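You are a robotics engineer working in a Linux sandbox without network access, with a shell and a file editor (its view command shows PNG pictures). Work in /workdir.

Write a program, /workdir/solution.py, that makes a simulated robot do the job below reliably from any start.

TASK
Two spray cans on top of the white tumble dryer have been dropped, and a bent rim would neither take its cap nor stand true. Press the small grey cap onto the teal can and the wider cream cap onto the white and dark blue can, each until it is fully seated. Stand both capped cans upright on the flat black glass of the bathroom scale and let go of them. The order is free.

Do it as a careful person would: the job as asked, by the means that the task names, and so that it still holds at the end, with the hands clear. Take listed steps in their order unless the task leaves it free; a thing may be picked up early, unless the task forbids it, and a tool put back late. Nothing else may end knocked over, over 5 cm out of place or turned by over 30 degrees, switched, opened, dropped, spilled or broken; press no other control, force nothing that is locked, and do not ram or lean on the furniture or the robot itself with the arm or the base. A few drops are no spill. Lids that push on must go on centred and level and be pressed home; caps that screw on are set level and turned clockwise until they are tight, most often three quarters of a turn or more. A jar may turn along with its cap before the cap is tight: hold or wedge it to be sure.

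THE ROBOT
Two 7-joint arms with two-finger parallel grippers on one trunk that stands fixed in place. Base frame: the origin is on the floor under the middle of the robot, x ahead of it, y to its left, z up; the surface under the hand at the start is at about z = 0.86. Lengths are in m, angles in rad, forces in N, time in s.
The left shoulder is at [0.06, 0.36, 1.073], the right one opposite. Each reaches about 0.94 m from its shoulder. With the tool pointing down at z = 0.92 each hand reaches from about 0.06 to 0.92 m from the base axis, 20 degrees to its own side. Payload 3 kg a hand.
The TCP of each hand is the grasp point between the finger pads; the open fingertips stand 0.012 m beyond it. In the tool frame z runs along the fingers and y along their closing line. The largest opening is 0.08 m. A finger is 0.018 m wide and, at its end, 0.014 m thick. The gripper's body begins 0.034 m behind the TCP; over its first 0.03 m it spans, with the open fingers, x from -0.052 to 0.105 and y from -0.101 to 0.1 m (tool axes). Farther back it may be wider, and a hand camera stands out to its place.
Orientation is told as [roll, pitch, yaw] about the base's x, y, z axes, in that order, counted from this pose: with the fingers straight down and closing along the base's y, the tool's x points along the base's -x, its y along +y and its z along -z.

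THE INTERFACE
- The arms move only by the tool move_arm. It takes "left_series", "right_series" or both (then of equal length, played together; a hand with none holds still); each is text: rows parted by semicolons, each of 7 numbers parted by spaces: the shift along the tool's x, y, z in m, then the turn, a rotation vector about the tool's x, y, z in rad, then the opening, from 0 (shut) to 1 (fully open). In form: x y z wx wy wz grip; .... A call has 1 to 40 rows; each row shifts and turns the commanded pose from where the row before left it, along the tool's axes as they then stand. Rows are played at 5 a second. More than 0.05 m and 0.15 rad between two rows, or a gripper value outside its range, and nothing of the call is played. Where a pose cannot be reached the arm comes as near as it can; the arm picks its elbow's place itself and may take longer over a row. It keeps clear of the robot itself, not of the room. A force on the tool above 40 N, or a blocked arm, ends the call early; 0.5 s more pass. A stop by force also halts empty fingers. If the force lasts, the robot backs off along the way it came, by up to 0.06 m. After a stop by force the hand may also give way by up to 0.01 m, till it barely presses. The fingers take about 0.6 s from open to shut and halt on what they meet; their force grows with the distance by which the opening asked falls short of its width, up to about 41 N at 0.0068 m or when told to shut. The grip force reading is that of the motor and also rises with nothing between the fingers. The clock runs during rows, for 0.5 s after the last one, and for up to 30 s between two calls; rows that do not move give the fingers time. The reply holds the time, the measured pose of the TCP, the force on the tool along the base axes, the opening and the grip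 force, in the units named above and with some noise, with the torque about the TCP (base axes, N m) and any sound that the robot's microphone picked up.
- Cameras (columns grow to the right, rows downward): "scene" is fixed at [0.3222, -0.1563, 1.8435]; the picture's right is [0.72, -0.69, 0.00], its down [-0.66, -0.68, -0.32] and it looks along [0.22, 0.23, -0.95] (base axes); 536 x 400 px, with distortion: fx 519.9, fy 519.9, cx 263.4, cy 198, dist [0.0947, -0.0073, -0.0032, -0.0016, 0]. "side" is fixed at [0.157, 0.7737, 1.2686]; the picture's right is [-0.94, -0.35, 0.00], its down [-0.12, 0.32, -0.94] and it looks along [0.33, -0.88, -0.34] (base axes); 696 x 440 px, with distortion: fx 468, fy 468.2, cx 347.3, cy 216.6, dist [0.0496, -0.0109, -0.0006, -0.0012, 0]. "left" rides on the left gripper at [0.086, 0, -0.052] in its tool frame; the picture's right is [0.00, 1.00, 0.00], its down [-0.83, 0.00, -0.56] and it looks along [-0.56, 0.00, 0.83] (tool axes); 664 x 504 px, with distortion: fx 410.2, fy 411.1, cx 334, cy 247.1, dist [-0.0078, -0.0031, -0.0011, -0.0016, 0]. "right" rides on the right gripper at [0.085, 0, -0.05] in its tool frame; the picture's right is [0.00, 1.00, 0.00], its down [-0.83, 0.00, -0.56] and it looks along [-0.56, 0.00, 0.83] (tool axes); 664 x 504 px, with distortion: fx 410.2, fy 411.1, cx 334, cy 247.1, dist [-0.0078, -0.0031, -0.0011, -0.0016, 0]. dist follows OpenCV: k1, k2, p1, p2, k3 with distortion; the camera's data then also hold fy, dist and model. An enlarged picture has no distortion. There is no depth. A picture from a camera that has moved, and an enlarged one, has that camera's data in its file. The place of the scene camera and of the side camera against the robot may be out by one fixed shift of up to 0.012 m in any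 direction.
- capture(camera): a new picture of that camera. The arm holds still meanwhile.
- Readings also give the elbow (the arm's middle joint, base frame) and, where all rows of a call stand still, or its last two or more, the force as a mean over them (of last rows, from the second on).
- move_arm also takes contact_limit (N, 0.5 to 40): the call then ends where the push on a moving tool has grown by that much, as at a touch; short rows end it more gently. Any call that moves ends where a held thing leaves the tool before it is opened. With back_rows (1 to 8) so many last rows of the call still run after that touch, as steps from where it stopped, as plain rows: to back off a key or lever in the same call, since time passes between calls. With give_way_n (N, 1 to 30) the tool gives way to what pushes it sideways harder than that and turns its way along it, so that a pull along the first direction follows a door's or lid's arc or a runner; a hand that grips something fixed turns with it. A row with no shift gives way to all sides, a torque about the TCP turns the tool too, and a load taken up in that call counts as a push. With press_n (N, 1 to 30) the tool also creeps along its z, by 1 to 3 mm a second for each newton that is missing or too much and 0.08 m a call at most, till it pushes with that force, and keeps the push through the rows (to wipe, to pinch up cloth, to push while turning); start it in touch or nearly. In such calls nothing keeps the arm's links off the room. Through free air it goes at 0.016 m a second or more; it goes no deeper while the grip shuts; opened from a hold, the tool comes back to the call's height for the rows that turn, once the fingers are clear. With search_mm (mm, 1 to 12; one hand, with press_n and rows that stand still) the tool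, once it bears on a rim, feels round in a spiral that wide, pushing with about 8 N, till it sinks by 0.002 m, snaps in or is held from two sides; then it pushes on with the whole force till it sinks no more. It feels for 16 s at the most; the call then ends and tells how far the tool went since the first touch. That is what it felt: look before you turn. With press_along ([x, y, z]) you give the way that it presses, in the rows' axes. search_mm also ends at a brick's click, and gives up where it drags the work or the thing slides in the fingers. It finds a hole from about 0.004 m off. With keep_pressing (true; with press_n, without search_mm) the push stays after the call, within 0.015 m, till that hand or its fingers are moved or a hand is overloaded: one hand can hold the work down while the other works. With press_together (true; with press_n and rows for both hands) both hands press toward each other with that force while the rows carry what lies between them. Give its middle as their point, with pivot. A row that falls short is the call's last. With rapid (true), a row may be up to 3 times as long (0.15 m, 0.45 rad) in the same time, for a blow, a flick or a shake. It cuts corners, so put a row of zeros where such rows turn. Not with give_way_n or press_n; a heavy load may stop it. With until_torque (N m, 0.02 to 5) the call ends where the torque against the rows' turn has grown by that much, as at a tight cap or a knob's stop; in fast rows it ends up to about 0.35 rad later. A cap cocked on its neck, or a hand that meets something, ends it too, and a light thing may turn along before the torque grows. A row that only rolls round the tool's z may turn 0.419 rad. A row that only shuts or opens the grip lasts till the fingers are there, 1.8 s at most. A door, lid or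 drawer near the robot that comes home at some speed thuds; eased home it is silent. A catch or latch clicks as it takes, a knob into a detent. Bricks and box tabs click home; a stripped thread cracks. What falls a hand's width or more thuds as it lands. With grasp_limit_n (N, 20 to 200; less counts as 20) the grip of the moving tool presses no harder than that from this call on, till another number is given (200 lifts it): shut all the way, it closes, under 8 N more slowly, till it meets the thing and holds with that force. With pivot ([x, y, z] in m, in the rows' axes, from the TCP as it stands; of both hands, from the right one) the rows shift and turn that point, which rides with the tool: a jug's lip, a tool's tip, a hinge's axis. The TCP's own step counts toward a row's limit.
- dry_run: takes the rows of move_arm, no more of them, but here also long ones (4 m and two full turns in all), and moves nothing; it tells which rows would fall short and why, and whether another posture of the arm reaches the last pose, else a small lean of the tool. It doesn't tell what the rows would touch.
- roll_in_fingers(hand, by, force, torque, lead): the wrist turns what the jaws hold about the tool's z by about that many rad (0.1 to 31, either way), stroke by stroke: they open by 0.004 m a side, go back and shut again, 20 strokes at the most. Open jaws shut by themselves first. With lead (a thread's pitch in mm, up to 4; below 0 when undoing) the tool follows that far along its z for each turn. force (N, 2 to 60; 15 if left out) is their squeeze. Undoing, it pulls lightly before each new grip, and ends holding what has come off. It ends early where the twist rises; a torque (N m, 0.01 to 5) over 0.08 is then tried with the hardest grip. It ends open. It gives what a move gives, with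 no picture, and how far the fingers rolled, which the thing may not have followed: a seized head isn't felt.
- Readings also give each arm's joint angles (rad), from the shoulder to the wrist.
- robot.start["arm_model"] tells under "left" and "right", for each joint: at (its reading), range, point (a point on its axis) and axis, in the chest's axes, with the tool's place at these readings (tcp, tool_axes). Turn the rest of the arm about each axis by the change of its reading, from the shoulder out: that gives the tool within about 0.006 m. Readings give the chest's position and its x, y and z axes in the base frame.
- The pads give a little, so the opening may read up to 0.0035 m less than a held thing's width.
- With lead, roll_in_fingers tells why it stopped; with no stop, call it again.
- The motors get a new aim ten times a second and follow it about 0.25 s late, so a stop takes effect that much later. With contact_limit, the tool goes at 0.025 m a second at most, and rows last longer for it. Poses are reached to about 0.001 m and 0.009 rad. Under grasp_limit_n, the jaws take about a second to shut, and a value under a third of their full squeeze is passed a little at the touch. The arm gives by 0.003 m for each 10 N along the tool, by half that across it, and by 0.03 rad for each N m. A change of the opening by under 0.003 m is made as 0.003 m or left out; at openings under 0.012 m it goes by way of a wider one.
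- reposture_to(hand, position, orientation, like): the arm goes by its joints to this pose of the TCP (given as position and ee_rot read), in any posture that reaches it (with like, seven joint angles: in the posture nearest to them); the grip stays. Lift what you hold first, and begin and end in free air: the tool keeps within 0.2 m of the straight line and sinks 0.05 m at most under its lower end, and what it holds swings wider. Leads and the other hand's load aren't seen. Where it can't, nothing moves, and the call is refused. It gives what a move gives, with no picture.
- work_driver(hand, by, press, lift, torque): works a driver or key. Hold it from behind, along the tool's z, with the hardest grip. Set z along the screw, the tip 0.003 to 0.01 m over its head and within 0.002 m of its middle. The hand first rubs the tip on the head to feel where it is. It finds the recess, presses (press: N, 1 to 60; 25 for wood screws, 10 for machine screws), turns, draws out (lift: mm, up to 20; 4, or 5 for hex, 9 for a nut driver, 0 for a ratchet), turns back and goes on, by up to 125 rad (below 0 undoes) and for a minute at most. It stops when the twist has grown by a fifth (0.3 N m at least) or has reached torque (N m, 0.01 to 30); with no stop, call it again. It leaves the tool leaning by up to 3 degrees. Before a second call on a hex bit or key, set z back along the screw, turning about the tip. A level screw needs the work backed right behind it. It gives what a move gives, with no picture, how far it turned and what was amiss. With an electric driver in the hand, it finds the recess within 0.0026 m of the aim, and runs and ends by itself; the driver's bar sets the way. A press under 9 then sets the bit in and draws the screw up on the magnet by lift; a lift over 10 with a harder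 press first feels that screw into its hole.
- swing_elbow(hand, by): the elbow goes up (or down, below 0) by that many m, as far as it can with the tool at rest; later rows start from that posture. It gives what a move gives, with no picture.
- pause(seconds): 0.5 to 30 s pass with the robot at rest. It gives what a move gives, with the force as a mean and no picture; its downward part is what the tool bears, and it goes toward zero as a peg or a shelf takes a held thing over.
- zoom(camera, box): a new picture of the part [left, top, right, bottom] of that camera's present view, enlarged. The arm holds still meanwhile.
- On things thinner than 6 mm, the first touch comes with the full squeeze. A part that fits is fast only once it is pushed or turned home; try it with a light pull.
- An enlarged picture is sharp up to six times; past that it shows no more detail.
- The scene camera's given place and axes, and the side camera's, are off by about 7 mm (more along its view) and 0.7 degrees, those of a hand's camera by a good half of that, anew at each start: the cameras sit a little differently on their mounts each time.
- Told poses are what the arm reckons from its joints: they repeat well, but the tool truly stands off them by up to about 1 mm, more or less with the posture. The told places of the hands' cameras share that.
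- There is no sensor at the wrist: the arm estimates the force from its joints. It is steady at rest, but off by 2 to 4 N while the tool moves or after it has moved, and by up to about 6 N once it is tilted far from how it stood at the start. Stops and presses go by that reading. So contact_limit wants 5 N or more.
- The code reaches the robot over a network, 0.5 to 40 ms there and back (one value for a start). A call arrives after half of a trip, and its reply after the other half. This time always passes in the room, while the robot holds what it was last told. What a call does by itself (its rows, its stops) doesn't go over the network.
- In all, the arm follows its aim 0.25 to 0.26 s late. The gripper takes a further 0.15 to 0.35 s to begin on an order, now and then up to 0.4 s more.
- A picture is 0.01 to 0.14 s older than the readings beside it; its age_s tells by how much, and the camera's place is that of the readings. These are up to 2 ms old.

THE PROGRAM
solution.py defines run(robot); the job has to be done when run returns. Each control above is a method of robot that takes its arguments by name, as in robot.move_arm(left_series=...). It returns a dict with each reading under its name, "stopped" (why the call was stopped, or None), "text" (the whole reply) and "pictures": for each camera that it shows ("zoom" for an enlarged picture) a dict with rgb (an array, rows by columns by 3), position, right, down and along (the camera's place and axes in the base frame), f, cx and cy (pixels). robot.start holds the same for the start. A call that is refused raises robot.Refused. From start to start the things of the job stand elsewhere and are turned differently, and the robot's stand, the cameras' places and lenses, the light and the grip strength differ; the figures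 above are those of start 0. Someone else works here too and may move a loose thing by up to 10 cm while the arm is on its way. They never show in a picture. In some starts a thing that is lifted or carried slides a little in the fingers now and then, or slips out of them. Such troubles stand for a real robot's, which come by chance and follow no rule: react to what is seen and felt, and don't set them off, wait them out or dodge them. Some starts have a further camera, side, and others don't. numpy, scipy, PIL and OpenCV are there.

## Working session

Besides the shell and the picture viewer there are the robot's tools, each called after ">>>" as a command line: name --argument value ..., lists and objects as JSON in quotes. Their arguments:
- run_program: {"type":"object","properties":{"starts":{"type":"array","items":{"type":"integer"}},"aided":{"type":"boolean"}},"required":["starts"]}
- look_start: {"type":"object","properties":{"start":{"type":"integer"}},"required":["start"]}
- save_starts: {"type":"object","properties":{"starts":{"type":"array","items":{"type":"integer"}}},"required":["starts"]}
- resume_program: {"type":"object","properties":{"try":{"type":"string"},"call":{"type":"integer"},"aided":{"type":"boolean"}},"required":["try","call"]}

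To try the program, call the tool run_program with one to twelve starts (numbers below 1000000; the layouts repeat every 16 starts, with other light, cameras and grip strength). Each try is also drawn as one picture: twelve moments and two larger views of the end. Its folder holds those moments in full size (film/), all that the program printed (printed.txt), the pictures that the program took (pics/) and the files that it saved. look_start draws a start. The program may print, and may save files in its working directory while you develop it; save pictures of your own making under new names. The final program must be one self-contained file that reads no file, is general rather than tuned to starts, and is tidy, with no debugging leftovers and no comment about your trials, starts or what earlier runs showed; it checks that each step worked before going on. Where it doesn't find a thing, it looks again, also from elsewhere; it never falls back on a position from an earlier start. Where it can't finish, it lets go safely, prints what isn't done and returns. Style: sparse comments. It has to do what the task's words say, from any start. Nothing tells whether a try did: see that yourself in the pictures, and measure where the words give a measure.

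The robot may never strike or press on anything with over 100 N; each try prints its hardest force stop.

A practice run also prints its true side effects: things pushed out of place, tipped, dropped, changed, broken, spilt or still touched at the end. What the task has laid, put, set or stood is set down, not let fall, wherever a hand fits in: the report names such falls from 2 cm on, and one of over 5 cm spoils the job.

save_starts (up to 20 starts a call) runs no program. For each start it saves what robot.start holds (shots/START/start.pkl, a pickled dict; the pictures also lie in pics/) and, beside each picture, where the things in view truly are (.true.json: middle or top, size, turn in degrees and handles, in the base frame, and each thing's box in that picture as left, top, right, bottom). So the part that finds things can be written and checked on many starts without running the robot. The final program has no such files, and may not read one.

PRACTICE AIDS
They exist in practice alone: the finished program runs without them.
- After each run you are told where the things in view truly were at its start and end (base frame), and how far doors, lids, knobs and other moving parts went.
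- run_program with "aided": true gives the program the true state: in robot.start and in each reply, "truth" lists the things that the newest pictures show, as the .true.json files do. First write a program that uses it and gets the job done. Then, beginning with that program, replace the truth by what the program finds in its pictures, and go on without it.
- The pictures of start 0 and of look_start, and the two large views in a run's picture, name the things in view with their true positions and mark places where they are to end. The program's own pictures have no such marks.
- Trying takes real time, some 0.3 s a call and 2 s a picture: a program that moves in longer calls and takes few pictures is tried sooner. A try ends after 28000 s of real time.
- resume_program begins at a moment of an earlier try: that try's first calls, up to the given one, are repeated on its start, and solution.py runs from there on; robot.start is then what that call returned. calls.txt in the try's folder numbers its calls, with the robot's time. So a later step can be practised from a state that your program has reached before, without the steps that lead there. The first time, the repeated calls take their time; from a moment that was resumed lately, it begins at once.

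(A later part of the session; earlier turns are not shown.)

```bash
cd /workdir; cat src/sight.py; cat src/dev.py src/h_drop.py; cat rep.py
```

```text
import cv2
from world import *


# Each thing's rims from the foot up: height, radius, and how plainly the rim shows (-1: never).
RIMS = {
    "teal can": [(0, 0.0267, 1), (0.025, 0.0267, 1), (0.1516, 0.0267, 0), (0.166, 0.0226, 1), (0.172, 0.0178, 1),
                 (0.172, 0.0162, -1), (0.1793, 0.0162, 1), (0.1793, 0.003, -1), (0.184, 0.003, -1),
                 (0.184, 0.0067, 0), (0.1972, 0.0067, 1)],
    "blue can": [(0, 0.0266, 1), (0.16, 0.0266, 1), (0.163, 0.0266, 0), (0.176, 0.0204, 0), (0.1795, 0.016, -1),
                 (0.183, 0.016, 1), (0.183, 0.0129, 1), (0.183, 0.008, -1), (0.193, 0.008, 0.5)],
    "grey cap": [(0, 0.0188, 1), (0.0406, 0.0188, 1)],
    "cream cap": [(0, 0.0278, 1), (0.048, 0.0274, 0), (0.0503, 0.0268, 0.5)],
}
# The least product of edge fit and tint fit at which a thing counts as seen from afar; the least close edge fit.
PLAIN = {"teal can": 0.05, "blue can": 0.025, "cream cap": 0.07, "grey cap": 0.11}
CLOSE_FIT, ENLARGED_FIT = 0.23, 0.33


def blur(image, sigma):
    return cv2.GaussianBlur(image, (0, 0), sigma)


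def ramp(value, low, high):
    return np.clip((value - low) / (high - low), 0, 1).astype(np.float32)


class View:
    """One picture, freed of its lens's distortion, with the edges and tints that it shows."""

    def __init__(self, picture):
        self.position = np.array(picture["position"], float)
        self.axes = np.array([picture["right"], picture["down"], picture["along"]], float).T
        self.focal = np.array([picture["f"], picture.get("fy", picture["f"])], float)
        self.centre = np.array([picture["cx"], picture["cy"]], float)
        self.rgb = picture["rgb"].astype(np.float32)
        self.size = self.rgb.shape[1::-1]
        if np.any(picture.get("dist", 0)):
            lens = np.r_[np.c_[np.diag(self.focal), self.centre], [[0, 0, 1]]]
            maps = cv2.initUndistortRectifyMap(lens, np.array(picture["dist"], float), None, lens, self.size, cv2.CV_32FC1)
            self.rgb = cv2.remap(self.rgb, *maps, cv2.INTER_CUBIC, borderMode=cv2.BORDER_REPLICATE).clip(0, 255)
        self.open = self.range = np.full(self.rgb.shape[:2], 9, np.float32)
        self.ridges = {0: self.find_ridges()}
        self.smooth = blur(self.rgb, 1.0) + 10
        self.light = np.log(self.smooth.mean(2) / np.percentile(self.smooth.mean(2), 85)).astype(np.float32)
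        self.white = ramp(self.light, -1.3, -0.6)
        self.likeness = {}

    def find_ridges(self):
        """Sharp edges as vectors of twice their angle, of much the same length whatever the contrast."""
        red, green, blue = cv2.split(self.rgb)
        colour = blur(cv2.merge([(red + green + blue) / 3, 1.2 * (red - green), 1.2 * (green - blue)]), 1.0)
        gx, gy = cv2.Sobel(colour, -1, 1, 0, scale=1 / 8), cv2.Sobel(colour, -1, 0, 1, scale=1 / 8)
        xx, yy, xy = (gx * gx).sum(2), (gy * gy).sum(2), (gx * gy).sum(2)
        size = np.sqrt(xx + yy)
        around = blur(size, 3)
        weight = np.maximum(size - around, 0) / (around + 0.5) / (xx + yy + 1e-6)
        return cv2.merge([weight * (yy - xx), -2 * weight * xy])

    def balance(self, points):
        """Rates each pixel's likeness to each thing, by its tint against the white top that holds the points."""
        pixels = self.project(points)
        pixels = pixels[self.sees(points, pixels)]
        if len(pixels) < 150:
            return
        tint = -np.diff(np.log(self.smooth), axis=2)
        light = self.light - np.percentile(self.sample(self.light, pixels), 70)
        terms = np.c_[np.ones(len(pixels)), self.sample(light.astype(np.float32), pixels)]
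        tints = self.sample(tint, pixels)
        cast = np.array([np.median(tints, 0), (0, 0)])
        for _ in range(6):
            weight = (terms[:, 1] > -1) / (1 + (np.linalg.norm(tints - terms @ cast, axis=1) / 0.02) ** 2)
            cast = np.linalg.solve(terms.T * weight @ terms + np.diag([1e-6, 0.002 * weight.sum()]), terms.T * weight @ tints)
        red, yellow = np.moveaxis(tint - cast[0] - light.clip(-1, 0.3)[..., None] * cast[1], 2, 0)
        pale = ramp(np.hypot(red, yellow), 0.25, 0.17)
        self.likeness = {
            "teal can": ramp(-red, 0.2, 0.4) * ramp(yellow - 0.6 * red, 0, 0.12),
            "blue can": ramp(-yellow, 0.2, 0.45) * ramp(-red, 0.1, 0.25),
            "cream cap": pale * ramp(yellow - red, 0.01, 0.04) * ramp(yellow, 0.015, 0.05) * ramp(light, -1.1, -0.7),
            "grey cap": pale * ramp(-red - yellow, 0.025, 0.07) * ramp(light, -1.0, -0.7),
            "grey on black": pale * ramp(light, -1.4, -1.1) * ramp(light, -0.1, -0.3)}

    def project(self, points):
        local = (points - self.position) @ self.axes
        return local[..., :2] / np.maximum(local[..., 2:], 1e-3) * self.focal + self.centre

    def sample(self, image, pixels):
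        flat = pixels.astype(np.float32).reshape(-1, 2).clip(-9, 9999)
        padded = np.zeros((-(-len(flat) // 1000) * 1000, 2), np.float32)
        padded[:len(flat)] = flat
        values = cv2.remap(image, padded.reshape(-1, 1000, 2), None, cv2.INTER_LINEAR)
        return values.reshape(len(padded), -1)[:len(flat)].reshape(pixels.shape[:-1] + image.shape[2:])

    def distance(self, points):
        return (points - self.position) @ self.axes[:, 2]

    def behind(self, solids):
        """The range of sight that the robot and these solids (each as its corners) leave."""
        sight = self.open.copy()
        for solid in sorted(solids, key=lambda solid: -self.distance(solid).mean()):
            solid = solid[self.distance(solid) > 0.01]
            if len(solid) > 2:
                hull = cv2.convexHull(self.project(solid).clip(-5000, 5000).astype(np.int32))
                cv2.fillConvexPoly(sight, hull, float(self.distance(solid).mean()))
        return np.minimum(sight, self.open)

    def sees(self, points, pixels):
        return self.sample(self.range, pixels) > np.maximum(self.distance(points), 0.01)

    def read(self, image, points):
        pixels = self.project(points)
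        return self.sample(image, pixels), self.sees(points, pixels)

    def match(self, points, tangents, slack):
        """How well an edge runs through each point, give or take the slack, and whether it is in sight."""
        pixels = self.project(points)
        way = unit(self.project(points + 1e-4 * tangents) - pixels)
        width = slack * self.focal[0] / max(0.05, self.distance(points).mean())
        level = 0 if width < 0.8 else round(2 * np.log2(width)) + 1
        if level not in self.ridges:
            sigma = 2 ** ((level - 1) / 2)
            self.ridges[level] = blur(self.ridges[0], sigma) * np.float32(np.hypot(1, sigma / 1.2))
        ridge = self.sample(self.ridges[level], pixels)
        fit = ridge[..., 0] * (way[..., 0] ** 2 - way[..., 1] ** 2) + ridge[..., 1] * 2 * way[..., 0] * way[..., 1]
        return np.tanh(fit), self.sees(points, pixels)


def lines(ends, count):
    """Points and tangents along line segments."""
    ends = np.array(ends, float)
    first, run = ends[..., :1, :], ends[..., 1:, :] - ends[..., :1, :]
    points = first + run * ((np.arange(count) + 0.5) / count)[:, None]
    shape = (*ends.shape[:-3], -1, 3)
    return points.reshape(shape), np.broadcast_to(unit(run), points.shape).reshape(shape)


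def grid(*spans):
    """All combinations of offsets, each given as (reach, step)."""
    axes = [np.arange(-round(reach / step), round(reach / step) + 1) * step for reach, step in spans]
    return np.stack(np.meshgrid(*axes, indexing="ij"), -1).reshape(-1, len(spans))


def search(score, start, *stages):
    """Coarse to fine search; each stage is a list of (reach, step), the first step setting the slack."""
    best = np.array(start, float)
    for spans in stages:
        trials = best + grid(*spans)
        scores = np.concatenate([score(trials[k:k + 1500], 0.6 * spans[0][1]) for k in range(0, len(trials), 1500)])
        best = trials[np.argmax(scores)]
    return best, scores.max()


def pooled(samples, weights=1):
    """The mean of (values, in sight) pairs; what is out of sight counts a little against it."""
    total = sum((value * seen * weights).sum(-1) for value, seen in samples)
    count = sum((0.85 * seen * weights + 0.15 * weights).sum(-1) for _, seen in samples)
    return total / (count + 1e-9)


def agreement(views, points, tangents, slack, weights=1):
    return pooled([view.match(points, tangents, slack) for view in views], weights)


def shade(views, points):
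    return pooled([view.read(view.white, points) for view in views])


# The edges of one open finger that its hand's camera sees, in the tool frame.
FINGER_EDGES = np.array([
    [(0.009, 0.053, 0.01), (0.009, 0.039, 0.01)], [(0.009, 0.0492, 0.009), (0.009, 0.0492, -0.004)],
    [(0.009, 0.0541, 0.009), (0.009, 0.0541, -0.004)], [(0.009, 0.0482, -0.005), (-0.009, 0.0482, -0.005)],
    [(-0.009, 0.048, -0.0049), (-0.009, 0.041, -0.0049)], [(-0.009, 0.0401, -0.004), (-0.009, 0.0401, 0.001)]])


def find_mount(picture, position, axes):
    """How a hand's camera truly sits on the tool, from a picture of the open fingers."""
    view = View(picture)
    place, look = view.position, view.axes = (view.position - position) @ axes, axes.T @ view.axes
    points, tangents = lines(np.r_[FINGER_EDGES, FINGER_EDGES * (1, -1, 1)], 8)

    def score(trials, slack):
        rays = points - place - trials[:, None, :3] @ look.T
        return agreement([view], place + rays - np.cross(trials[:, None, 3:] * look[:, 2], rays), tangents, slack)

    best, quality = search(score, np.zeros(4), [(0.0108, 0.0012)] * 2 + [(0.02, 0.002), (0, 1)],
                           [(0.002, 0.0005)] * 3 + [(0.016, 0.008)], [(0.0006, 0.00015)] * 3 + [(0.006, 0.002)])
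    return (place + look @ best[:3], turn(best[3] * look[:, 2]) @ look) if quality > 0.3 else (place, look)


def outline(shape, foot, axis, eye, count=24):
    """The rims and side lines of a round thing as an eye sees them: points, tangents and weights."""
    height, radius, rim = np.array(shape).T
    foot, axis = np.broadcast_arrays(foot, axis)
    level = ((eye - foot) * axis).sum(-1, keepdims=True)
    toward = eye - foot - level * axis
    away = np.linalg.norm(toward, axis=-1, keepdims=True) + 1e-9
    frame = np.stack([toward / away, np.cross(axis, toward / away), axis], -2)
    rise, fall = np.diff(np.r_[0, height, height[-1]]), -np.diff(np.r_[0, radius, 0])
    # Band k, the one below rim k, faces the eye where the cosine of the way round exceeds its limit.
    limit = (np.r_[radius, 0] * rise - fall * (level - np.r_[height, height[-1]])) / (away * rise + 1e-9)
    k, angle = [a.ravel() for a in np.meshgrid(np.flatnonzero(rim >= 0), (np.arange(count) + 0.5) * 2 * np.pi / count)]
    cos, sin = np.cos(angle), np.sin(angle)
    points = [np.c_[radius[k] * cos, radius[k] * sin, height[k]] + 0 * level[..., None]]
    tangents = [np.c_[-sin, cos, 0 * cos] + 0 * level[..., None]]
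    below, above = cos > limit[..., k], cos > limit[..., k + 1]
    weights = [radius[k] * 2 * np.pi / count * np.where(below & above, rim[k], below | above)]
    steps = max(2, count // 4)
    k, share, side = [a.ravel() for a in np.meshgrid(np.flatnonzero(rise > 0.003), (np.arange(steps) + 0.5) / steps, (-1, 1))]
    cos = limit[..., k].clip(-1, 1)
    sin, out = side * np.sqrt(1 - cos ** 2), radius[k] + share * fall[k]
    points.append(np.stack([out * cos, out * sin, height[k] - share * rise[k] + 0 * cos], -1))
    tangents.append(unit(np.stack([-fall[k] * cos, -fall[k] * sin, rise[k] + 0 * cos], -1)))
    ray = unit(np.concatenate([away, 0 * away, level], -1)[..., None, :] - points[-1])
    weights.append(np.minimum(rise[k], 0.06) / steps * (sin != 0) * np.linalg.norm(np.cross(ray, tangents[-1]), axis=-1))
    points, tangents, weights = np.concatenate(points, -2), np.concatenate(tangents, -2), np.concatenate(weights, -1)
    ray = np.concatenate([away, 0 * away, level], -1)[..., None, :] - points
    nearest = -(points * ray)[..., :2].sum(-1, keepdims=True) / (ray[..., :2] ** 2).sum(-1, keepdims=True)
    bands = np.flatnonzero(rise > 0)
    low, high = [(height[k] - points[..., 2:]) / (ray[..., 2:] + 1e-9) for k in (bands - 1, bands)]
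    share = np.clip(nearest, np.minimum(low, high), np.maximum(low, high))
    passing = np.hypot(points[..., :1] + share * ray[..., :1], points[..., 1:2] + share * ray[..., 1:2])
    hidden = ((share > 1e-4) & (passing < np.minimum(radius[bands - 1], radius[bands]) - 0.0003)).any(-1)
    return foot[..., None, :] + points @ frame, tangents @ frame, weights * ~hidden


def rings(place, radius, *heights):
    across = unit(np.cross(place.axis, (0.6, 0.1, 0.8)))
    angle = np.arange(32)[:, None] * np.pi / 16
    ring = radius * (np.cos(angle) * across + np.sin(angle) * np.cross(place.axis, across))
    return np.concatenate([place.at(height) + ring for height in heights])


def solids_of(world, name, place):
    solids = []
    for radius, length in world.solids(name):
        marks = np.linspace(0, length, int(length / 0.07) + 2)
        solids += [rings(place, radius + 0.001, low, high) for low, high in zip(marks, marks[1:])]
    return solids


def finger_solids(position, axes, gap):
    tip = [(x, y, z) for x in (-0.011, 0.011) for y, z in ((-0.003, 0.012), (0.016, 0.012), (-0.003, -0.007), (0.017, -0.007))]
    root = [(x, y, z) for x in (-0.012, 0.012) for y, z in ((0.006, -0.004), (0.018, -0.004), (0.012, -0.036), (0.034, -0.036))]
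    return [position + ((np.array(part) + (0, gap / 2, 0)) * (1, side, 1)) @ axes.T for part in (tip, root) for side in (-1, 1)]


def rectangle(half):
    """Points and tangents along the edge of a level rectangle about the origin."""
    corners = np.array([(1, 1, 0), (-1, 1, 0), (-1, -1, 0), (1, -1, 0)]) * (*np.broadcast_to(half, 2), 0)
    return lines(np.stack([corners, np.roll(corners, -1, 0)], 1), 12)


def laid(trials, height, points, tangents):
    """The points and tangents, turned and shifted by each trial's (x, y, yaw)."""
    axes = turn(-trials[:, 2:] * UP)
    return np.c_[trials[:, :2], np.full(len(trials), height)][:, None] + points @ axes, tangents @ axes


def find_slab(views, half, height, dark, spans):
    """A level rectangle that is dark on white, or else white; and how well its edges show."""
    edge, along = rectangle(half)
    inner = np.r_[edge[1::3] * 0.85, edge[1::6] * 0.4]

    def score(trials, slack):
        inside, outside = [shade(views, laid(trials, height, points, along[:1])[0]) for points in (inner, edge[1::3] * 1.17)]
        fit = agreement(views, *laid(trials, height, edge[::2], along[::2]), slack)
        return fit + (outside - inside if dark else inside)

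    best, _ = search(score, (0.6, 0.1, 0), spans)
    best, quality = search(lambda trials, slack: agreement(views, *laid(trials, height, edge, along), slack),
                           best, [(0.024, 0.006)] * 2 + [(0.12, 0.02)])
    return Slab((*best[:2], height), best[2]), quality


def find_scale(views):
< truncated lines 276-287 >
...merate(zip(views, pivots)):
            twist = trials[:, 6 + 2 * k:8 + 2 * k] @ view.axes[:, :2].T
            facing = (np.cross(tangents, UP) * (view.position - points)).sum(-1)
            total += agreement([view], points - np.cross(twist[:, None], points - pivot), tangents, slack, facing < 0.15)
        return total

    start = np.r_[world.dryer.top[:2], world.dryer.yaw, world.scale.top[:2], world.scale.yaw, np.zeros(2 * len(views))]
    best, _ = refine(score, start, [0.006, 0.006, 0.01] * 2 + [0.005] * 2 * len(views), np.geomspace(0.01, 0.002, 24))
    world.dryer, world.scale = [Slab((*best[3 * k:3 * k + 2], slabs[k].top[2]), best[3 * k + 2]) for k in (0, 1)]
    return [turn(view.axes[:, :2] @ twist) for view, twist in zip(views, best[6:].reshape(-1, 2))]


def refine(score, start, spread, slacks):
    """Searches many linked quantities at once, by drawing trials round the best ones so far."""
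    random = np.random.default_rng(0)
    best, root = np.array(start, float), np.diag(spread)
    for slack in slacks:
        steps = random.normal(size=(300, len(best))) @ root
        steps = steps[np.argsort(-score(best + steps, slack))[:30]]
        best += steps.mean(0)
        root = np.linalg.cholesky(0.8 * steps.T @ steps / 30 + 0.2 * root.T @ root).T
    return best, score(best[None], slacks[-1])[0]


def shape_of(world, name):
    if name not in world.capped:
        return RIMS[name]
    return [rim for rim in RIMS[name] if rim[0] < SEAT[name]] + [(SEAT[name] + h, r, w) for h, r, w in RIMS[CAP_OF[name]]]


def resting(world, name, trials, stance):
    """Feet and axes of a thing that stands (1), lies (0) or is upside down (-1) at each (x, y, heading)."""
    axis = stance * UP + (stance == 0) * heading(trials[:, 2])
    middle = trials * (1, 1, 0)
    middle[:, 2] = world.base(name, middle) + (world.height(name) / 2 if stance else radius_of(name))
    return middle - axis * world.height(name) / 2, axis


def edge_fit(views, shape, feet, axes, slack, count=24):
    """How well the outline shows at each place, in the views taken together."""
    total = whole = 1e-9
    for view in views:
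        points, tangents, weights = outline(shape, feet, axes, view.position, count)
        fit, seen = view.match(points, tangents, slack)
        total, whole = total + (fit * seen * weights).sum(-1), whole + ((0.85 * seen + 0.15) * weights).sum(-1)
    return total / whole


def tint_fit(views, world, name, feet, axes):
    """How far the side that faces each view has the thing's colour."""
    heights = {"teal can": (0.04, 0.075, 0.11, 0.14), "blue can": (0.005, 0.005, 0.08, 0.14, 0.152)}.get(
        name, np.array([0.25, 0.55, 0.85]) * height_of(name))
    height, angle = [a.reshape(-1, 1) for a in np.meshgrid(heights, (-0.6, 0, 0.6))]
    samples = []
    for view in views:
        side = unit(np.cross(axes, view.position - feet))[:, None]
        points = feet[:, None] + height * axes[:, None] + 0.8 * radius_of(name) * (
            np.sin(angle) * side + np.cos(angle) * np.cross(side, axes[:, None]))
        value, seen = view.read(view.likeness[name], points)
        if name == "grey cap":
            value = np.where(world.off_scale(feet)[:, None] < 0, view.read(view.likeness["grey on black"], points)[0], value)
        samples.append((value, seen))
    return pooled(samples)


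def hunt(views, world, name, stance):
    """The likeliest place of a thing on the whole dryer."""
    step = 0.006 if stance else 0.012
    trials = grid((DRYER_HALF[0], step), (DRYER_HALF[1], step), (0, 1)) @ world.dryer.axes.T + world.dryer.top * (1, 1, 0)
    trials = np.concatenate([trials + turned * UP for turned in np.arange(1 if stance else 24) * np.pi / 12])
    feet, axes = resting(world, name, trials, stance)
    tint = tint_fit(views, world, name, feet, axes) * (world.things_distance(feet + 0.02 * axes, (name,)) > 0.01)
    likely = np.argsort(-tint)[:2500 if name in CAN_OF else 500]
    score = edge_fit(views, shape_of(world, name), feet[likely], axes[likely], 0.6 * step, 12) + 0.25 * tint[likely]
    return Place(feet[likely[np.argmax(score)]], axes[likely[np.argmax(score)]])


def fit_near(views, world, name, place, stages, lowest=0):
    """The best place of a resting thing near the given one, judged by its part above that height."""
    stance = 0 if place.lying else np.sign(place.axis[2])
    shape, height = shape_of(world, name), world.height(name)
    if lowest:
        shape = [(lowest, shape[0][1], -1)] + [rim for rim in shape if rim[0] > lowest]
    best, fit = search(lambda trials, slack: edge_fit(views, shape, *resting(world, name, trials, stance), slack),
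                       (*place.at(height / 2)[:2], np.arctan2(place.axis[1], place.axis[0])),
                       *[[(reach, step)] * 2 + [(3 * reach / height * place.lying, 3 * step / height)] for reach, step in stages])
    feet, axes = resting(world, name, best[None], stance)
    return Place(feet[0], axes[0]), fit


def spot(views, world, name, place):
    """A thing's place near the given one, how well its outline fits, and how plain it is (1: just enough)."""
    place, fit = fit_near(views, world, name, place, [(0.009, 0.003)])
    points = rings(place, radius_of(name), *np.linspace(0, world.height(name), 5))
    fit *= ramp(max(view.sees(points, view.project(points)).mean() for view in views), 0.3, 0.7)
    return place, fit, fit * tint_fit(views, world, name, place.foot[None], place.axis[None])[0] / PLAIN[name]


def openness(view, name, end):
    """From -1 for a cap's top to 1 for its open end; 0 if unclear."""
    edge, toward = rings(end, RIMS[name][0][1], 0), unit(view.position - end.foot)
    if view.sees(edge, view.project(edge)).mean() < 0.7 or not 0.3 < toward @ end.axis < 0.93:
        return 0
    along, sideways = unit(np.cross(end.axis, edge - end.foot)), view.axes[:, :2].T
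    near = np.cross(along, end.axis) @ unit(toward - end.axis * (toward @ end.axis)) > 0.3
    shift, _ = search(lambda trials, slack: agreement([view], edge + (trials @ sideways)[:, None], along, slack),
                      (0, 0), [(0.0016, 0.0002)] * 2)
    end = Place(end.foot + shift @ sideways, end.axis)
    if name == "grey cap":
        # Its wall's inner edge lies level with the open end, but shows a little deeper through the top.
        level, deeper = [agreement([view], rings(end, 0.0169, -depth), along, 0) for depth in (0, 0.0018)]
        return np.clip((level - deeper) / 0.1, -1, 1)
    # Its hollow is much darker than its wall just across the rim.
    wall, within = [view.read(view.light, rings(end, *ring)[near])[0].mean() for ring in ((0.0278, -0.001), (0.0255, 0))]
    return np.clip((wall - within - 0.37) / 0.2, -1, 1)


def study(view, world, name, middle):
    """How a cap rests near that point, how well that fits, and a vote for the way from its open end to its top."""
    height = height_of(name)
    guesses = [Place(middle - axis * height / 2, axis) for axis in (UP, heading(0), heading(np.pi / 2))]
    place, fit = max((fit_near([view], world, name, guess, [(0.015, 0.0025), (0.0024, 0.0008)]) for guess in guesses),
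                     key=lambda found: found[1])
    if (view.position - place.foot) @ place.axis < 0:
        place = place.reversed(name)
    return place, fit, -openness(view, name, Place(place.at(height - 0.0004), place.axis)) * place.axis


def fit_held(view, world, hold, position, axes, gap):
    """Where a thing sits in the fingers: it may have slid along or across its axis, or swung. Caps squeeze oval."""
    cap, shape = hold.name in CAN_OF, shape_of(world, hold.name)
    view, across = copy.copy(view), np.cross((0, 1, 0), hold.axis)
    oval = np.array([1, min(1, gap / 2 / shape[0][1]) if cap else 1, 1])
    view.position, view.axes = (view.position - position) @ axes / oval, oval[:, None] * axes.T @ view.axes

    def posed(trials):
        swing = turn(trials[:, 2:3] * (0, 1, 0) + trials[:, 3:] * across)
        foot = hold.foot + trials[:, :1] * hold.axis + trials[:, 1:2] * across
        return (swing @ foot[..., None])[..., 0], swing @ hold.axis

    def score(trials, slack):
        doubt = np.tanh(np.abs(trials) / (0.004, 0.001, 0.03, 0.03)) @ ((0.03, 0.12, 0.1, 0) if cap else [0.03] * 4)
        return edge_fit([view], shape, *posed(trials), slack) - doubt

    if cap:
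        stages = ([(0.018, 0.001), (0.012, 0.001), (0.2, 0.1), (0, 1)],
                  [(0.001, 0.00025), (0.001, 0.0005), (0.075, 0.025), (0, 1)])
    else:
        stages = ([(0.021, 0.0015), (0, 1), (0.28, 0.04), (0.07, 0.035)],
                  [(0.0015, 0.00075), (0.002, 0.001), (0.03, 0.015), (0.03, 0.015)])
    best, quality = search(score, (-0.009 if cap else -0.015, 0, 0, 0), *stages)
    foot, axis = posed(best[None])
    return hold._replace(foot=foot[0], axis=axis[0]), quality
import pickle as _pk, cv2 as _cv, traceback as _tb, time as _time, builtins as _bi
NAMES={'air freshener bottle':'teal can','air freshener can':'blue can','air freshener cap':'grey cap','lid':'cream cap'}
INV={v:k for k,v in NAMES.items()}
_F=open('trace.txt','w')
def print(*a,file=None,**k):
    if file is None: _bi.print(*[str(x)[:70] for x in a])
    _bi.print(*a,file=_F,flush=True)
class _Spy:
    def __init__(s,robot):
        s.r=robot; s.start=robot.start; s.Refused=robot.Refused; s.last=robot.start; s.log=[]; s.tag=''; s.truth={}; s.f=_F; s.n=0; s.job=None
        s.merge(robot.start)
    def merge(s,rep):
        for t in rep.get('truth') or []: s.truth[t['name']]=t
    def __getattr__(s,name):
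        fn=getattr(s.r,name)
        def call(**kw):
            rep=fn(**kw); s.n+=1; s.merge(rep)
            where='/'.join(f.name for f in _tb.extract_stack()[-8:-1] if f.name not in('play','glide','work','run','_run','<module>','advance','<listcomp>','<genexpr>','capture','wrapped','main'))
            if 'left_position' in rep and name not in('capture','zoom'):
                s.last=rep; h='left' if 'left_series' in kw or kw.get('hand')=='left' else 'right'
                extra=[x[:90] for x in rep['text'].split('\n') if not x.startswith(('left_','right_','chest','time_s','stops so')) and 'joints allow' not in x]
                print(s.n,where,h[0],rep['time_s'],rep[h+'_position'],np.round(rep[h+'_ee_rot'],2).tolist(),'F',rep[h+'_force'],'g',rep[h+'_finger_gap'],rep[h+'_grasp_force'],extra or '',file=s.f)
            for c,p in rep.get('pictures',{}).items():
                j=s.job; p=dict(p); p['png']=_cv.imencode('.png',p.pop('rgb'))[1]
                s.log.append(dict(v=2,n=s.n,cam=kw.get('camera'),kind=c,tag=s.tag or where,pic=p,reading={k:v for k,v in s.last.items() if k.startswith(('left_','right_','time'))},truth={k:dict(v) for k,v in s.truth.items()},now=[t['name'] for t in rep.get('truth') or []],
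                    hand=j.body.hand,hold=tuple(j.body.hold) if j.body.hold else None,capped=set(j.world.capped),places={k:(v.foot,v.axis) for k,v in j.world.places.items()},mounts=dict(j.eyes.mounts),doubted=set(j.eyes.doubted),
                    dryer=j.world.dryer and (j.world.dryer.top,j.world.dryer.yaw),scale=j.world.scale and (j.world.scale.top,j.world.scale.yaw)))
            return rep
        return call
def run(robot):
    spy=_Spy(robot); t=_time.process_time()
    def err(n,place):
        t=spy.truth.get(INV[n]); c=place.at(height_of(n)/2)
        return '%s %s%s'%(n,c.round(3).tolist(),'' if place.upright else place.axis.round(1).tolist())+(' e%s t%d'%((1000*(c-t['centre'])).round(1).tolist(),t['tilt']) if t else '')
    def wrap(o,name,after):
        f=getattr(o,name)
        def wrapped(*a,**k):
            r=f(*a,**k); print('   ',name.upper(),after(r,*a),file=spy.f); return r
        setattr(o,name,wrapped)
    try:
        job=spy.job=Job(spy); w=job.world
        say=lambda st,*a:st and (st.name,st.hand,round(np.degrees(st.grip)),st.pick.round(3).tolist(),st.put.round(3).tolist(),round(st.cost,1))
        wrap(job.planner,'next_step',say); wrap(job.planner,'onward',say)
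        wrap(job.eyes,'survey',lambda r,names:('missing',r,w.scale and w.scale.top.round(3).tolist(),[err(n,w.places[n]) for n in names if n not in r]))
        wrap(job.eyes,'check',lambda r,hand,name=None:name and err(name,w.places[name]))
        wrap(job.eyes,'held',lambda r,*a:r and (err(r.name,held_place(r,*job.body.measured(job.body.hand))),'d',(1000*(r.foot-job.body.hold.foot)).round(1).tolist(),'tip',round(float(np.cross(job.body.hold.axis,r.axis)[1]),3)))
        if '_harness' in globals(): _harness(job,spy)
        job.work()
    finally:
        start={k:v for k,v in robot.start.items() if k!='pictures'}
        _pk.dump(dict(start=start,log=spy.log),open('log.pkl','wb'))
        print('cpu %.0f s'%(_time.process_time()-t),file=spy.f)
def _harness(job,spy):
    rng=np.random.default_rng(int(abs(spy.start['pictures']['scene']['position'][0])*1e4)); body=job.body
    left={n:(1 if n in CAN_OF else int(rng.random()<.4)) for n in SHAPES}
    class Proxy:
        def __getattr__(s,k): return getattr(spy,k)
        def move_arm(s,**kw):
            key=[k for k in kw if k.endswith('series')][0]; rows=[r.split() for r in kw[key].split(';')]; n=body.hold and body.hold.name
            if n and left[n] and len(kw)==1 and len(rows)>(7 if n in CAN_OF else 5) and (n in CAN_OF or rng.random()<.4):
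                left[n]-=1; k=int(rng.integers(0,len(rows)-3)); rows=rows[:k+4]
                for r in rows[k:]: r[6]='1'
                spy.move_arm(**{key:'; '.join(' '.join(r) for r in rows)}); rep=dict(spy.move_arm(**{key:'0 0 0 0 0 0 0'})); rep['stopped']='DROP '+n; return rep
            return spy.move_arm(**kw)
    body.robot=Proxy()
import sys,re,glob
# short report: python rep.py 015 [v]
for r in sorted(glob.glob(f'runs/{sys.argv[1]}*')):
    try: L=open(r+'/trace.txt').read().split('\n')
    except OSError: print(r,'no trace'); continue
    o=[];worst=0;touch=0
    for l in L:
        if l.startswith(('    NEXT_STEP (','    ONWARD (')):
            m=re.match(r"\s+(\w)\w+ \('(\w)\w+ (\w+)', '(\w)\w+', (-?\d+)",l); o.append(('' if m[1]=='N' else '>>')+m[2]+m[3]+':'+m[4]+m[5])
        elif l.startswith(('Setback','Not done')): o.append('['+l.replace('Setback: ','')[:70]+']')
        elif 'heard' in l: o.append('*'+re.search(r"heard: (\w+)",l)[1]+(re.search(r"F \[[^]]*, (-?\d+)",l)[1] if 'snap' in l else ''))
        elif l.startswith('    SURVEY') and "'missing', []" not in l: o.append('miss'+re.search(r"'missing', (\[[^]]*\])",l)[1])
        elif l.startswith('    HELD'):
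            m=re.search(r"'d', \[([^]]*)\]",l)
            if not m: o.append('held?')
            elif max(abs(float(v)) for v in m[1].split(','))>3: o.append('slid['+m[1]+']')
        if ' lower/move' in l or 'cap/lower/move' in l: o.append('retry')
        if l.startswith(('    CHECK','    HELD')):
            m=re.search(r" e\[([^]]*)\]",l)
            if m: worst=max(worst,*[abs(float(v)) for v in m[1].split(',')[:2]])
    print(r[5:],' '.join(o),'| err',worst,L[-2])
```

```bash
cd /workdir; python rep.py 020; ls runs | tail -10
```

```text
020_start344 ccap:l0 [DROP cream cap] miss['cream cap'] ccap:l0 *snap21 bcan:l0 gcap:r0 [DROP grey cap] miss['grey cap'] miss['grey cap'] gcap:l0 *snap13 tcan:l0 [DROP teal can] tcan:l0 | err 1.4 cpu 35 s
020_start345 gcap:l15 *thud *thud [DROP grey cap] miss['grey cap'] miss['grey cap'] miss['grey cap'] miss['grey cap'] miss['grey cap'] ccap:r-25 [DROP cream cap] miss['cream cap', 'grey cap'] miss['grey cap'] miss['grey cap'] miss['grey cap'] miss['grey cap'] ccap:r-25 *snap21 bcan:l0 [DROP blue can] miss['grey cap'] miss['grey cap'] miss['grey cap'] miss['grey cap'] miss['grey cap'] bcan:l0 miss['grey cap'] miss['grey cap'] miss['grey cap'] miss['grey cap'] miss['grey cap'] [Not done: the grey cap is not on the teal can.] [Not done: the teal can does not stand on the scale.] | err 1.0 cpu 44 s
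020_start346 ccap:r-35 [DROP cream cap] ccap:l45 *snap21 bcan:r-35 [DROP blue can] slid[-9.0, 3.2, 12.9] bcan:l-35 slid[-3.7, -3.0, 0.1] gcap:r0 *thud [DROP grey cap] miss['grey cap'] miss['grey cap'] miss['grey cap'] miss['grey cap'] miss['grey cap'] gcap:r45 retry slid[5.5, 0.0, 5.5] *snap14 tcan:l0 | err 2.9 cpu 37 s
020_start347 gcap:r0 *thud [DROP grey cap] gcap:l0 *snap21 tcan:l15 *thud [DROP teal can] [Not done: the teal can does not stand on the scale.] [Not done: the cream cap is not on the blue can.] [Not done: the blue can does not stand on the scale.] | err 1.7 cpu 19 s
020_start348 ccap:r0 [DROP cream cap] ccap:r0 *snap21 bcan:l0 gcap:l-25 [DROP grey cap] gcap:l-25 *snap22 tcan:l0 | err 1.6 cpu 30 s
020_start349 ccap:l-35 *thud [DROP cream cap] ccap:l-25 *snap22 bcan:l15 [DROP blue can] slid[6.6, 0.0, 16.9] bcan:l0 gcap:r0 *thud [DROP grey cap] miss['grey cap'] miss['grey cap'] tcan:l-65 gcap:r0 *snap21 tcan:l0 | err 1.3 cpu 43 s
020_start350 gcap:l-25 *thud [DROP grey cap] miss['grey cap'] miss['grey cap'] gcap:l-25 slid[-9.3, 0.0, 18.8] *snap22 tcan:l0 ccap:r15 *thud [DROP cream cap] ccap:l-150 ccap:r-65 *snap21 bcan:r15 [DROP blue can] held? bcan:l0 slid[-4.7, 0.0, -0.1] slid[-4.7, 0.0, -0.1] | err 2.1 cpu 43 s
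020_start351 gcap:r0 *thud [DROP grey cap] gcap:r-90 retry retry retry retry retry *snap13 tcan:l15 [DROP teal can] slid[4.7, 0.0, 17.4] tcan:l15 ccap:l-45 *thud [DROP cream cap] miss['cream cap'] bcan:r35 ccap:r0 *snap21 bcan:l15 [DROP blue can] bcan:l15 | err 1.9 cpu 45 s
019_start332
019_start334
020_start344
020_start345
020_start346
020_start347
020_start348
020_start349
020_start350
020_start351
```

```bash
cd /workdir; tail -40 runs/020_start347/trace.txt | cut -c1-330; ls runs/020_start347 runs/020_start347/film
```

```text
    CHECK None
28 take/travel/move/move_arm l 51.8 [0.4754, -0.0692, 0.9335] [0.0, 0.0, -2.13] F [0.0, -1.1, -1.1] g 0.08 0.1 
    CHECK grey cap [0.471, -0.07, 0.87] e[0.3, 0.7, 0.5] t0
31 take/move/move_arm l 54.7 [0.4711, -0.0705, 0.9102] [0.0, 0.0, -2.13] F [-0.3, 1.3, -1.0] g 0.062 0.1 
32 take/feel/move_arm l 57.2 [0.4711, -0.0698, 0.874] [0.0, 0.0, -2.13] F [0.1, 0.6, -1.6] g 0.062 0.1 
33 take/fingers/move_arm l 59.0 [0.4712, -0.0698, 0.8745] [0.0, 0.0, -2.12] F [-0.3, 0.3, 0.0] g 0.0343 23.8 
34 take/rise/move/move_arm l 60.8 [0.4709, -0.0702, 0.8939] [0.0, 0.0, -2.12] F [0.5, 0.5, -2.1] g 0.0343 23.8 
35 cap/approach/travel/move/move_arm l 66.0 [0.6276, -0.0523, 1.0944] [-0.0, 0.0, -0.9] F [-1.6, 1.3, -1.2] g 0.0343 23.9 
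    CHECK teal can [0.604, -0.024, 0.95] e[0.4, 0.3, 9.5] t0
    HELD ('grey cap [0.628, -0.052, 1.091] e[0.5, 0.8, 0.7] t0', 'd', [0.5, 0.0, -0.3], 'tip', -0.0)
38 cap/approach/move/move_arm l 68.2 [0.6052, -0.0248, 1.0944] [-0.0, 0.0, -0.9] F [-0.5, -0.9, -2.0] g 0.0343 24.5 
39 cap/approach/move/move_arm l 69.5 [0.6043, -0.0243, 1.0866] [0.0, 0.0, -0.89] F [-0.4, 0.9, -1.4] g 0.0343 24.1 
40 cap/lower/feel/move_arm l 74.8 [0.6049, -0.0239, 1.0483] [-0.0, 0.0, -0.9] F [-1.1, -0.4, -0.1] g 0.0377 24.4 ['stopped in row 24 (left hand): the force on the tool changed by as much as was asked; the ']
41 cap/press/move_arm l 76.3 [0.6052, -0.0242, 1.0481] [-0.0, -0.0, -0.9] F [-2.3, 0.5, 12.6] g 0.0377 23.5 
42 cap/press/move_arm l 77.9 [0.6051, -0.0242, 1.0471] [0.0, -0.01, -0.9] F [-4.0, 0.2, 21.1] g 0.0377 23.2 ['heard: snap']
43 cap/let_go/fingers/move_arm l 79.5 [0.6052, -0.0239, 1.047] [0.0, -0.01, -0.9] F [-0.6, -1.5, 0.7] g 0.0617 0.1 
44 cap/let_go/rise/move/move_arm l 81.2 [0.6046, -0.0242, 1.0883] [0.0, 0.0, -0.9] F [-0.4, 1.5, -3.8] g 0.0617 0.0 
    CHECK teal can [0.605, -0.024, 0.95] e[0.2, 0.1, 9.5] t0
    NEXT_STEP ('teal can', 'left', 15, [0.605, -0.024, 1.038, -0.633, 0.262], [0.69, 0.364, 1.062, -0.013, 0.262], np.float64(4.7))
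47 take/travel/move/move_arm l 84.1 [0.6048, -0.024, 1.0985] [-0.0, -0.27, -0.63] F [0.4, -0.3, -2.8] g 0.0797 0.2 
    CHECK teal can [0.606, -0.024, 0.95] e[0.6, -0.1, 9.5] t0
50 take/move/move_arm l 85.9 [0.6054, -0.024, 1.0747] [-0.0, -0.27, -0.63] F [0.9, 1.5, -2.4] g 0.0797 0.1 
51 take/feel/move_arm l 88.4 [0.6055, -0.0242, 1.039] [-0.0, -0.27, -0.63] F [-0.3, 1.4, -1.1] g 0.0797 0.1 
52 take/fingers/move_arm l 89.7 [0.6055, -0.0241, 1.0389] [0.0, -0.26, -0.63] F [1.1, 1.0, -1.3] g 0.038 24.1 
53 take/rise/move/move_arm l 91.5 [0.6058, -0.024, 1.0581] [0.0, -0.26, -0.63] F [-2.2, -1.6, -6.4] g 0.038 23.8 
    HELD ('teal can [0.607, -0.025, 0.969] e[1.7, -0.6, 9.7] t0', 'd', [-2.7, 0.0, 0.7], 'tip', -0.015)
55 shift/move/move_arm l 93.9 [0.6174, 0.0299, 1.0579] [-0.0, -0.26, -0.55] F [0.8, 0.0, -4.6] g 0.038 24.4 
    HELD ('teal can [0.618, 0.029, 0.969] e[1.6, 0.3, 9.5] t1', 'd', [-2.7, 0.0, 0.7], 'tip', -0.015)
57 shift/move/move_arm l 96.8 [0.6293, 0.0831, 1.0766] [0.0, -0.26, -0.46] F [-1.0, -1.1, -3.0] g 0.08 0.1 
58 shift/move/move_arm l 98.1 [0.6293, 0.0831, 1.0765] [0.0, -0.26, -0.46] F [-1.5, -0.2, -2.4] g 0.0 18.4 ['heard: thud']
Setback: DROP teal can
59 _run_module_as_main/_run_code/recover/wait r 99.6 [0.3319, -0.4003, 1.3002] [0.0, -0.35, 0.85] F [0.6, 0.5, 1.5] g 0.08 0.0 
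60 recover/move_arm l 101.4 [0.6288, 0.0831, 1.1267] [0.0, -0.26, -0.46] F [0.9, 1.1, -2.5] g 0.0 19.2 
61 recover/park/move/move_arm l 106.0 [0.3294, 0.5598, 1.2993] [-0.0, -0.35, -0.85] F [0.3, -0.9, -2.2] g 0.08 0.0 
    SURVEY ('missing', [], [0.765, 0.284, 0.874], ['teal can [0.731, 0.06, 0.877][0.9, 0.5, 0.0] e[17.8, -11.0, -7.0] t85', 'blue can [0.713, -0.012, 0.948] e[2.5, -5.5, -0.5] t0', 'cream cap [0.863, 0.056, 0.876] e[2.1, -3.9, 0.0] t0'])
    NEXT_STEP None
Not done: the teal can does not stand on the scale.
Not done: the cream cap is not on the blue can.
Not done: the blue can does not stand on the scale.
cpu 19 s
runs/020_start347:
calls.txt
film
film.png
log.pkl
pics
printed.txt
solution.py
trace.txt

runs/020_start347/film:
00_0s.png
01_8s.png
02_27s.png
03_33s.png
04_48s.png
05_55s.png
06_66s.png
07_75s.png
08_88s.png
09_94s.png
10_106s.png
11_106s.png
```

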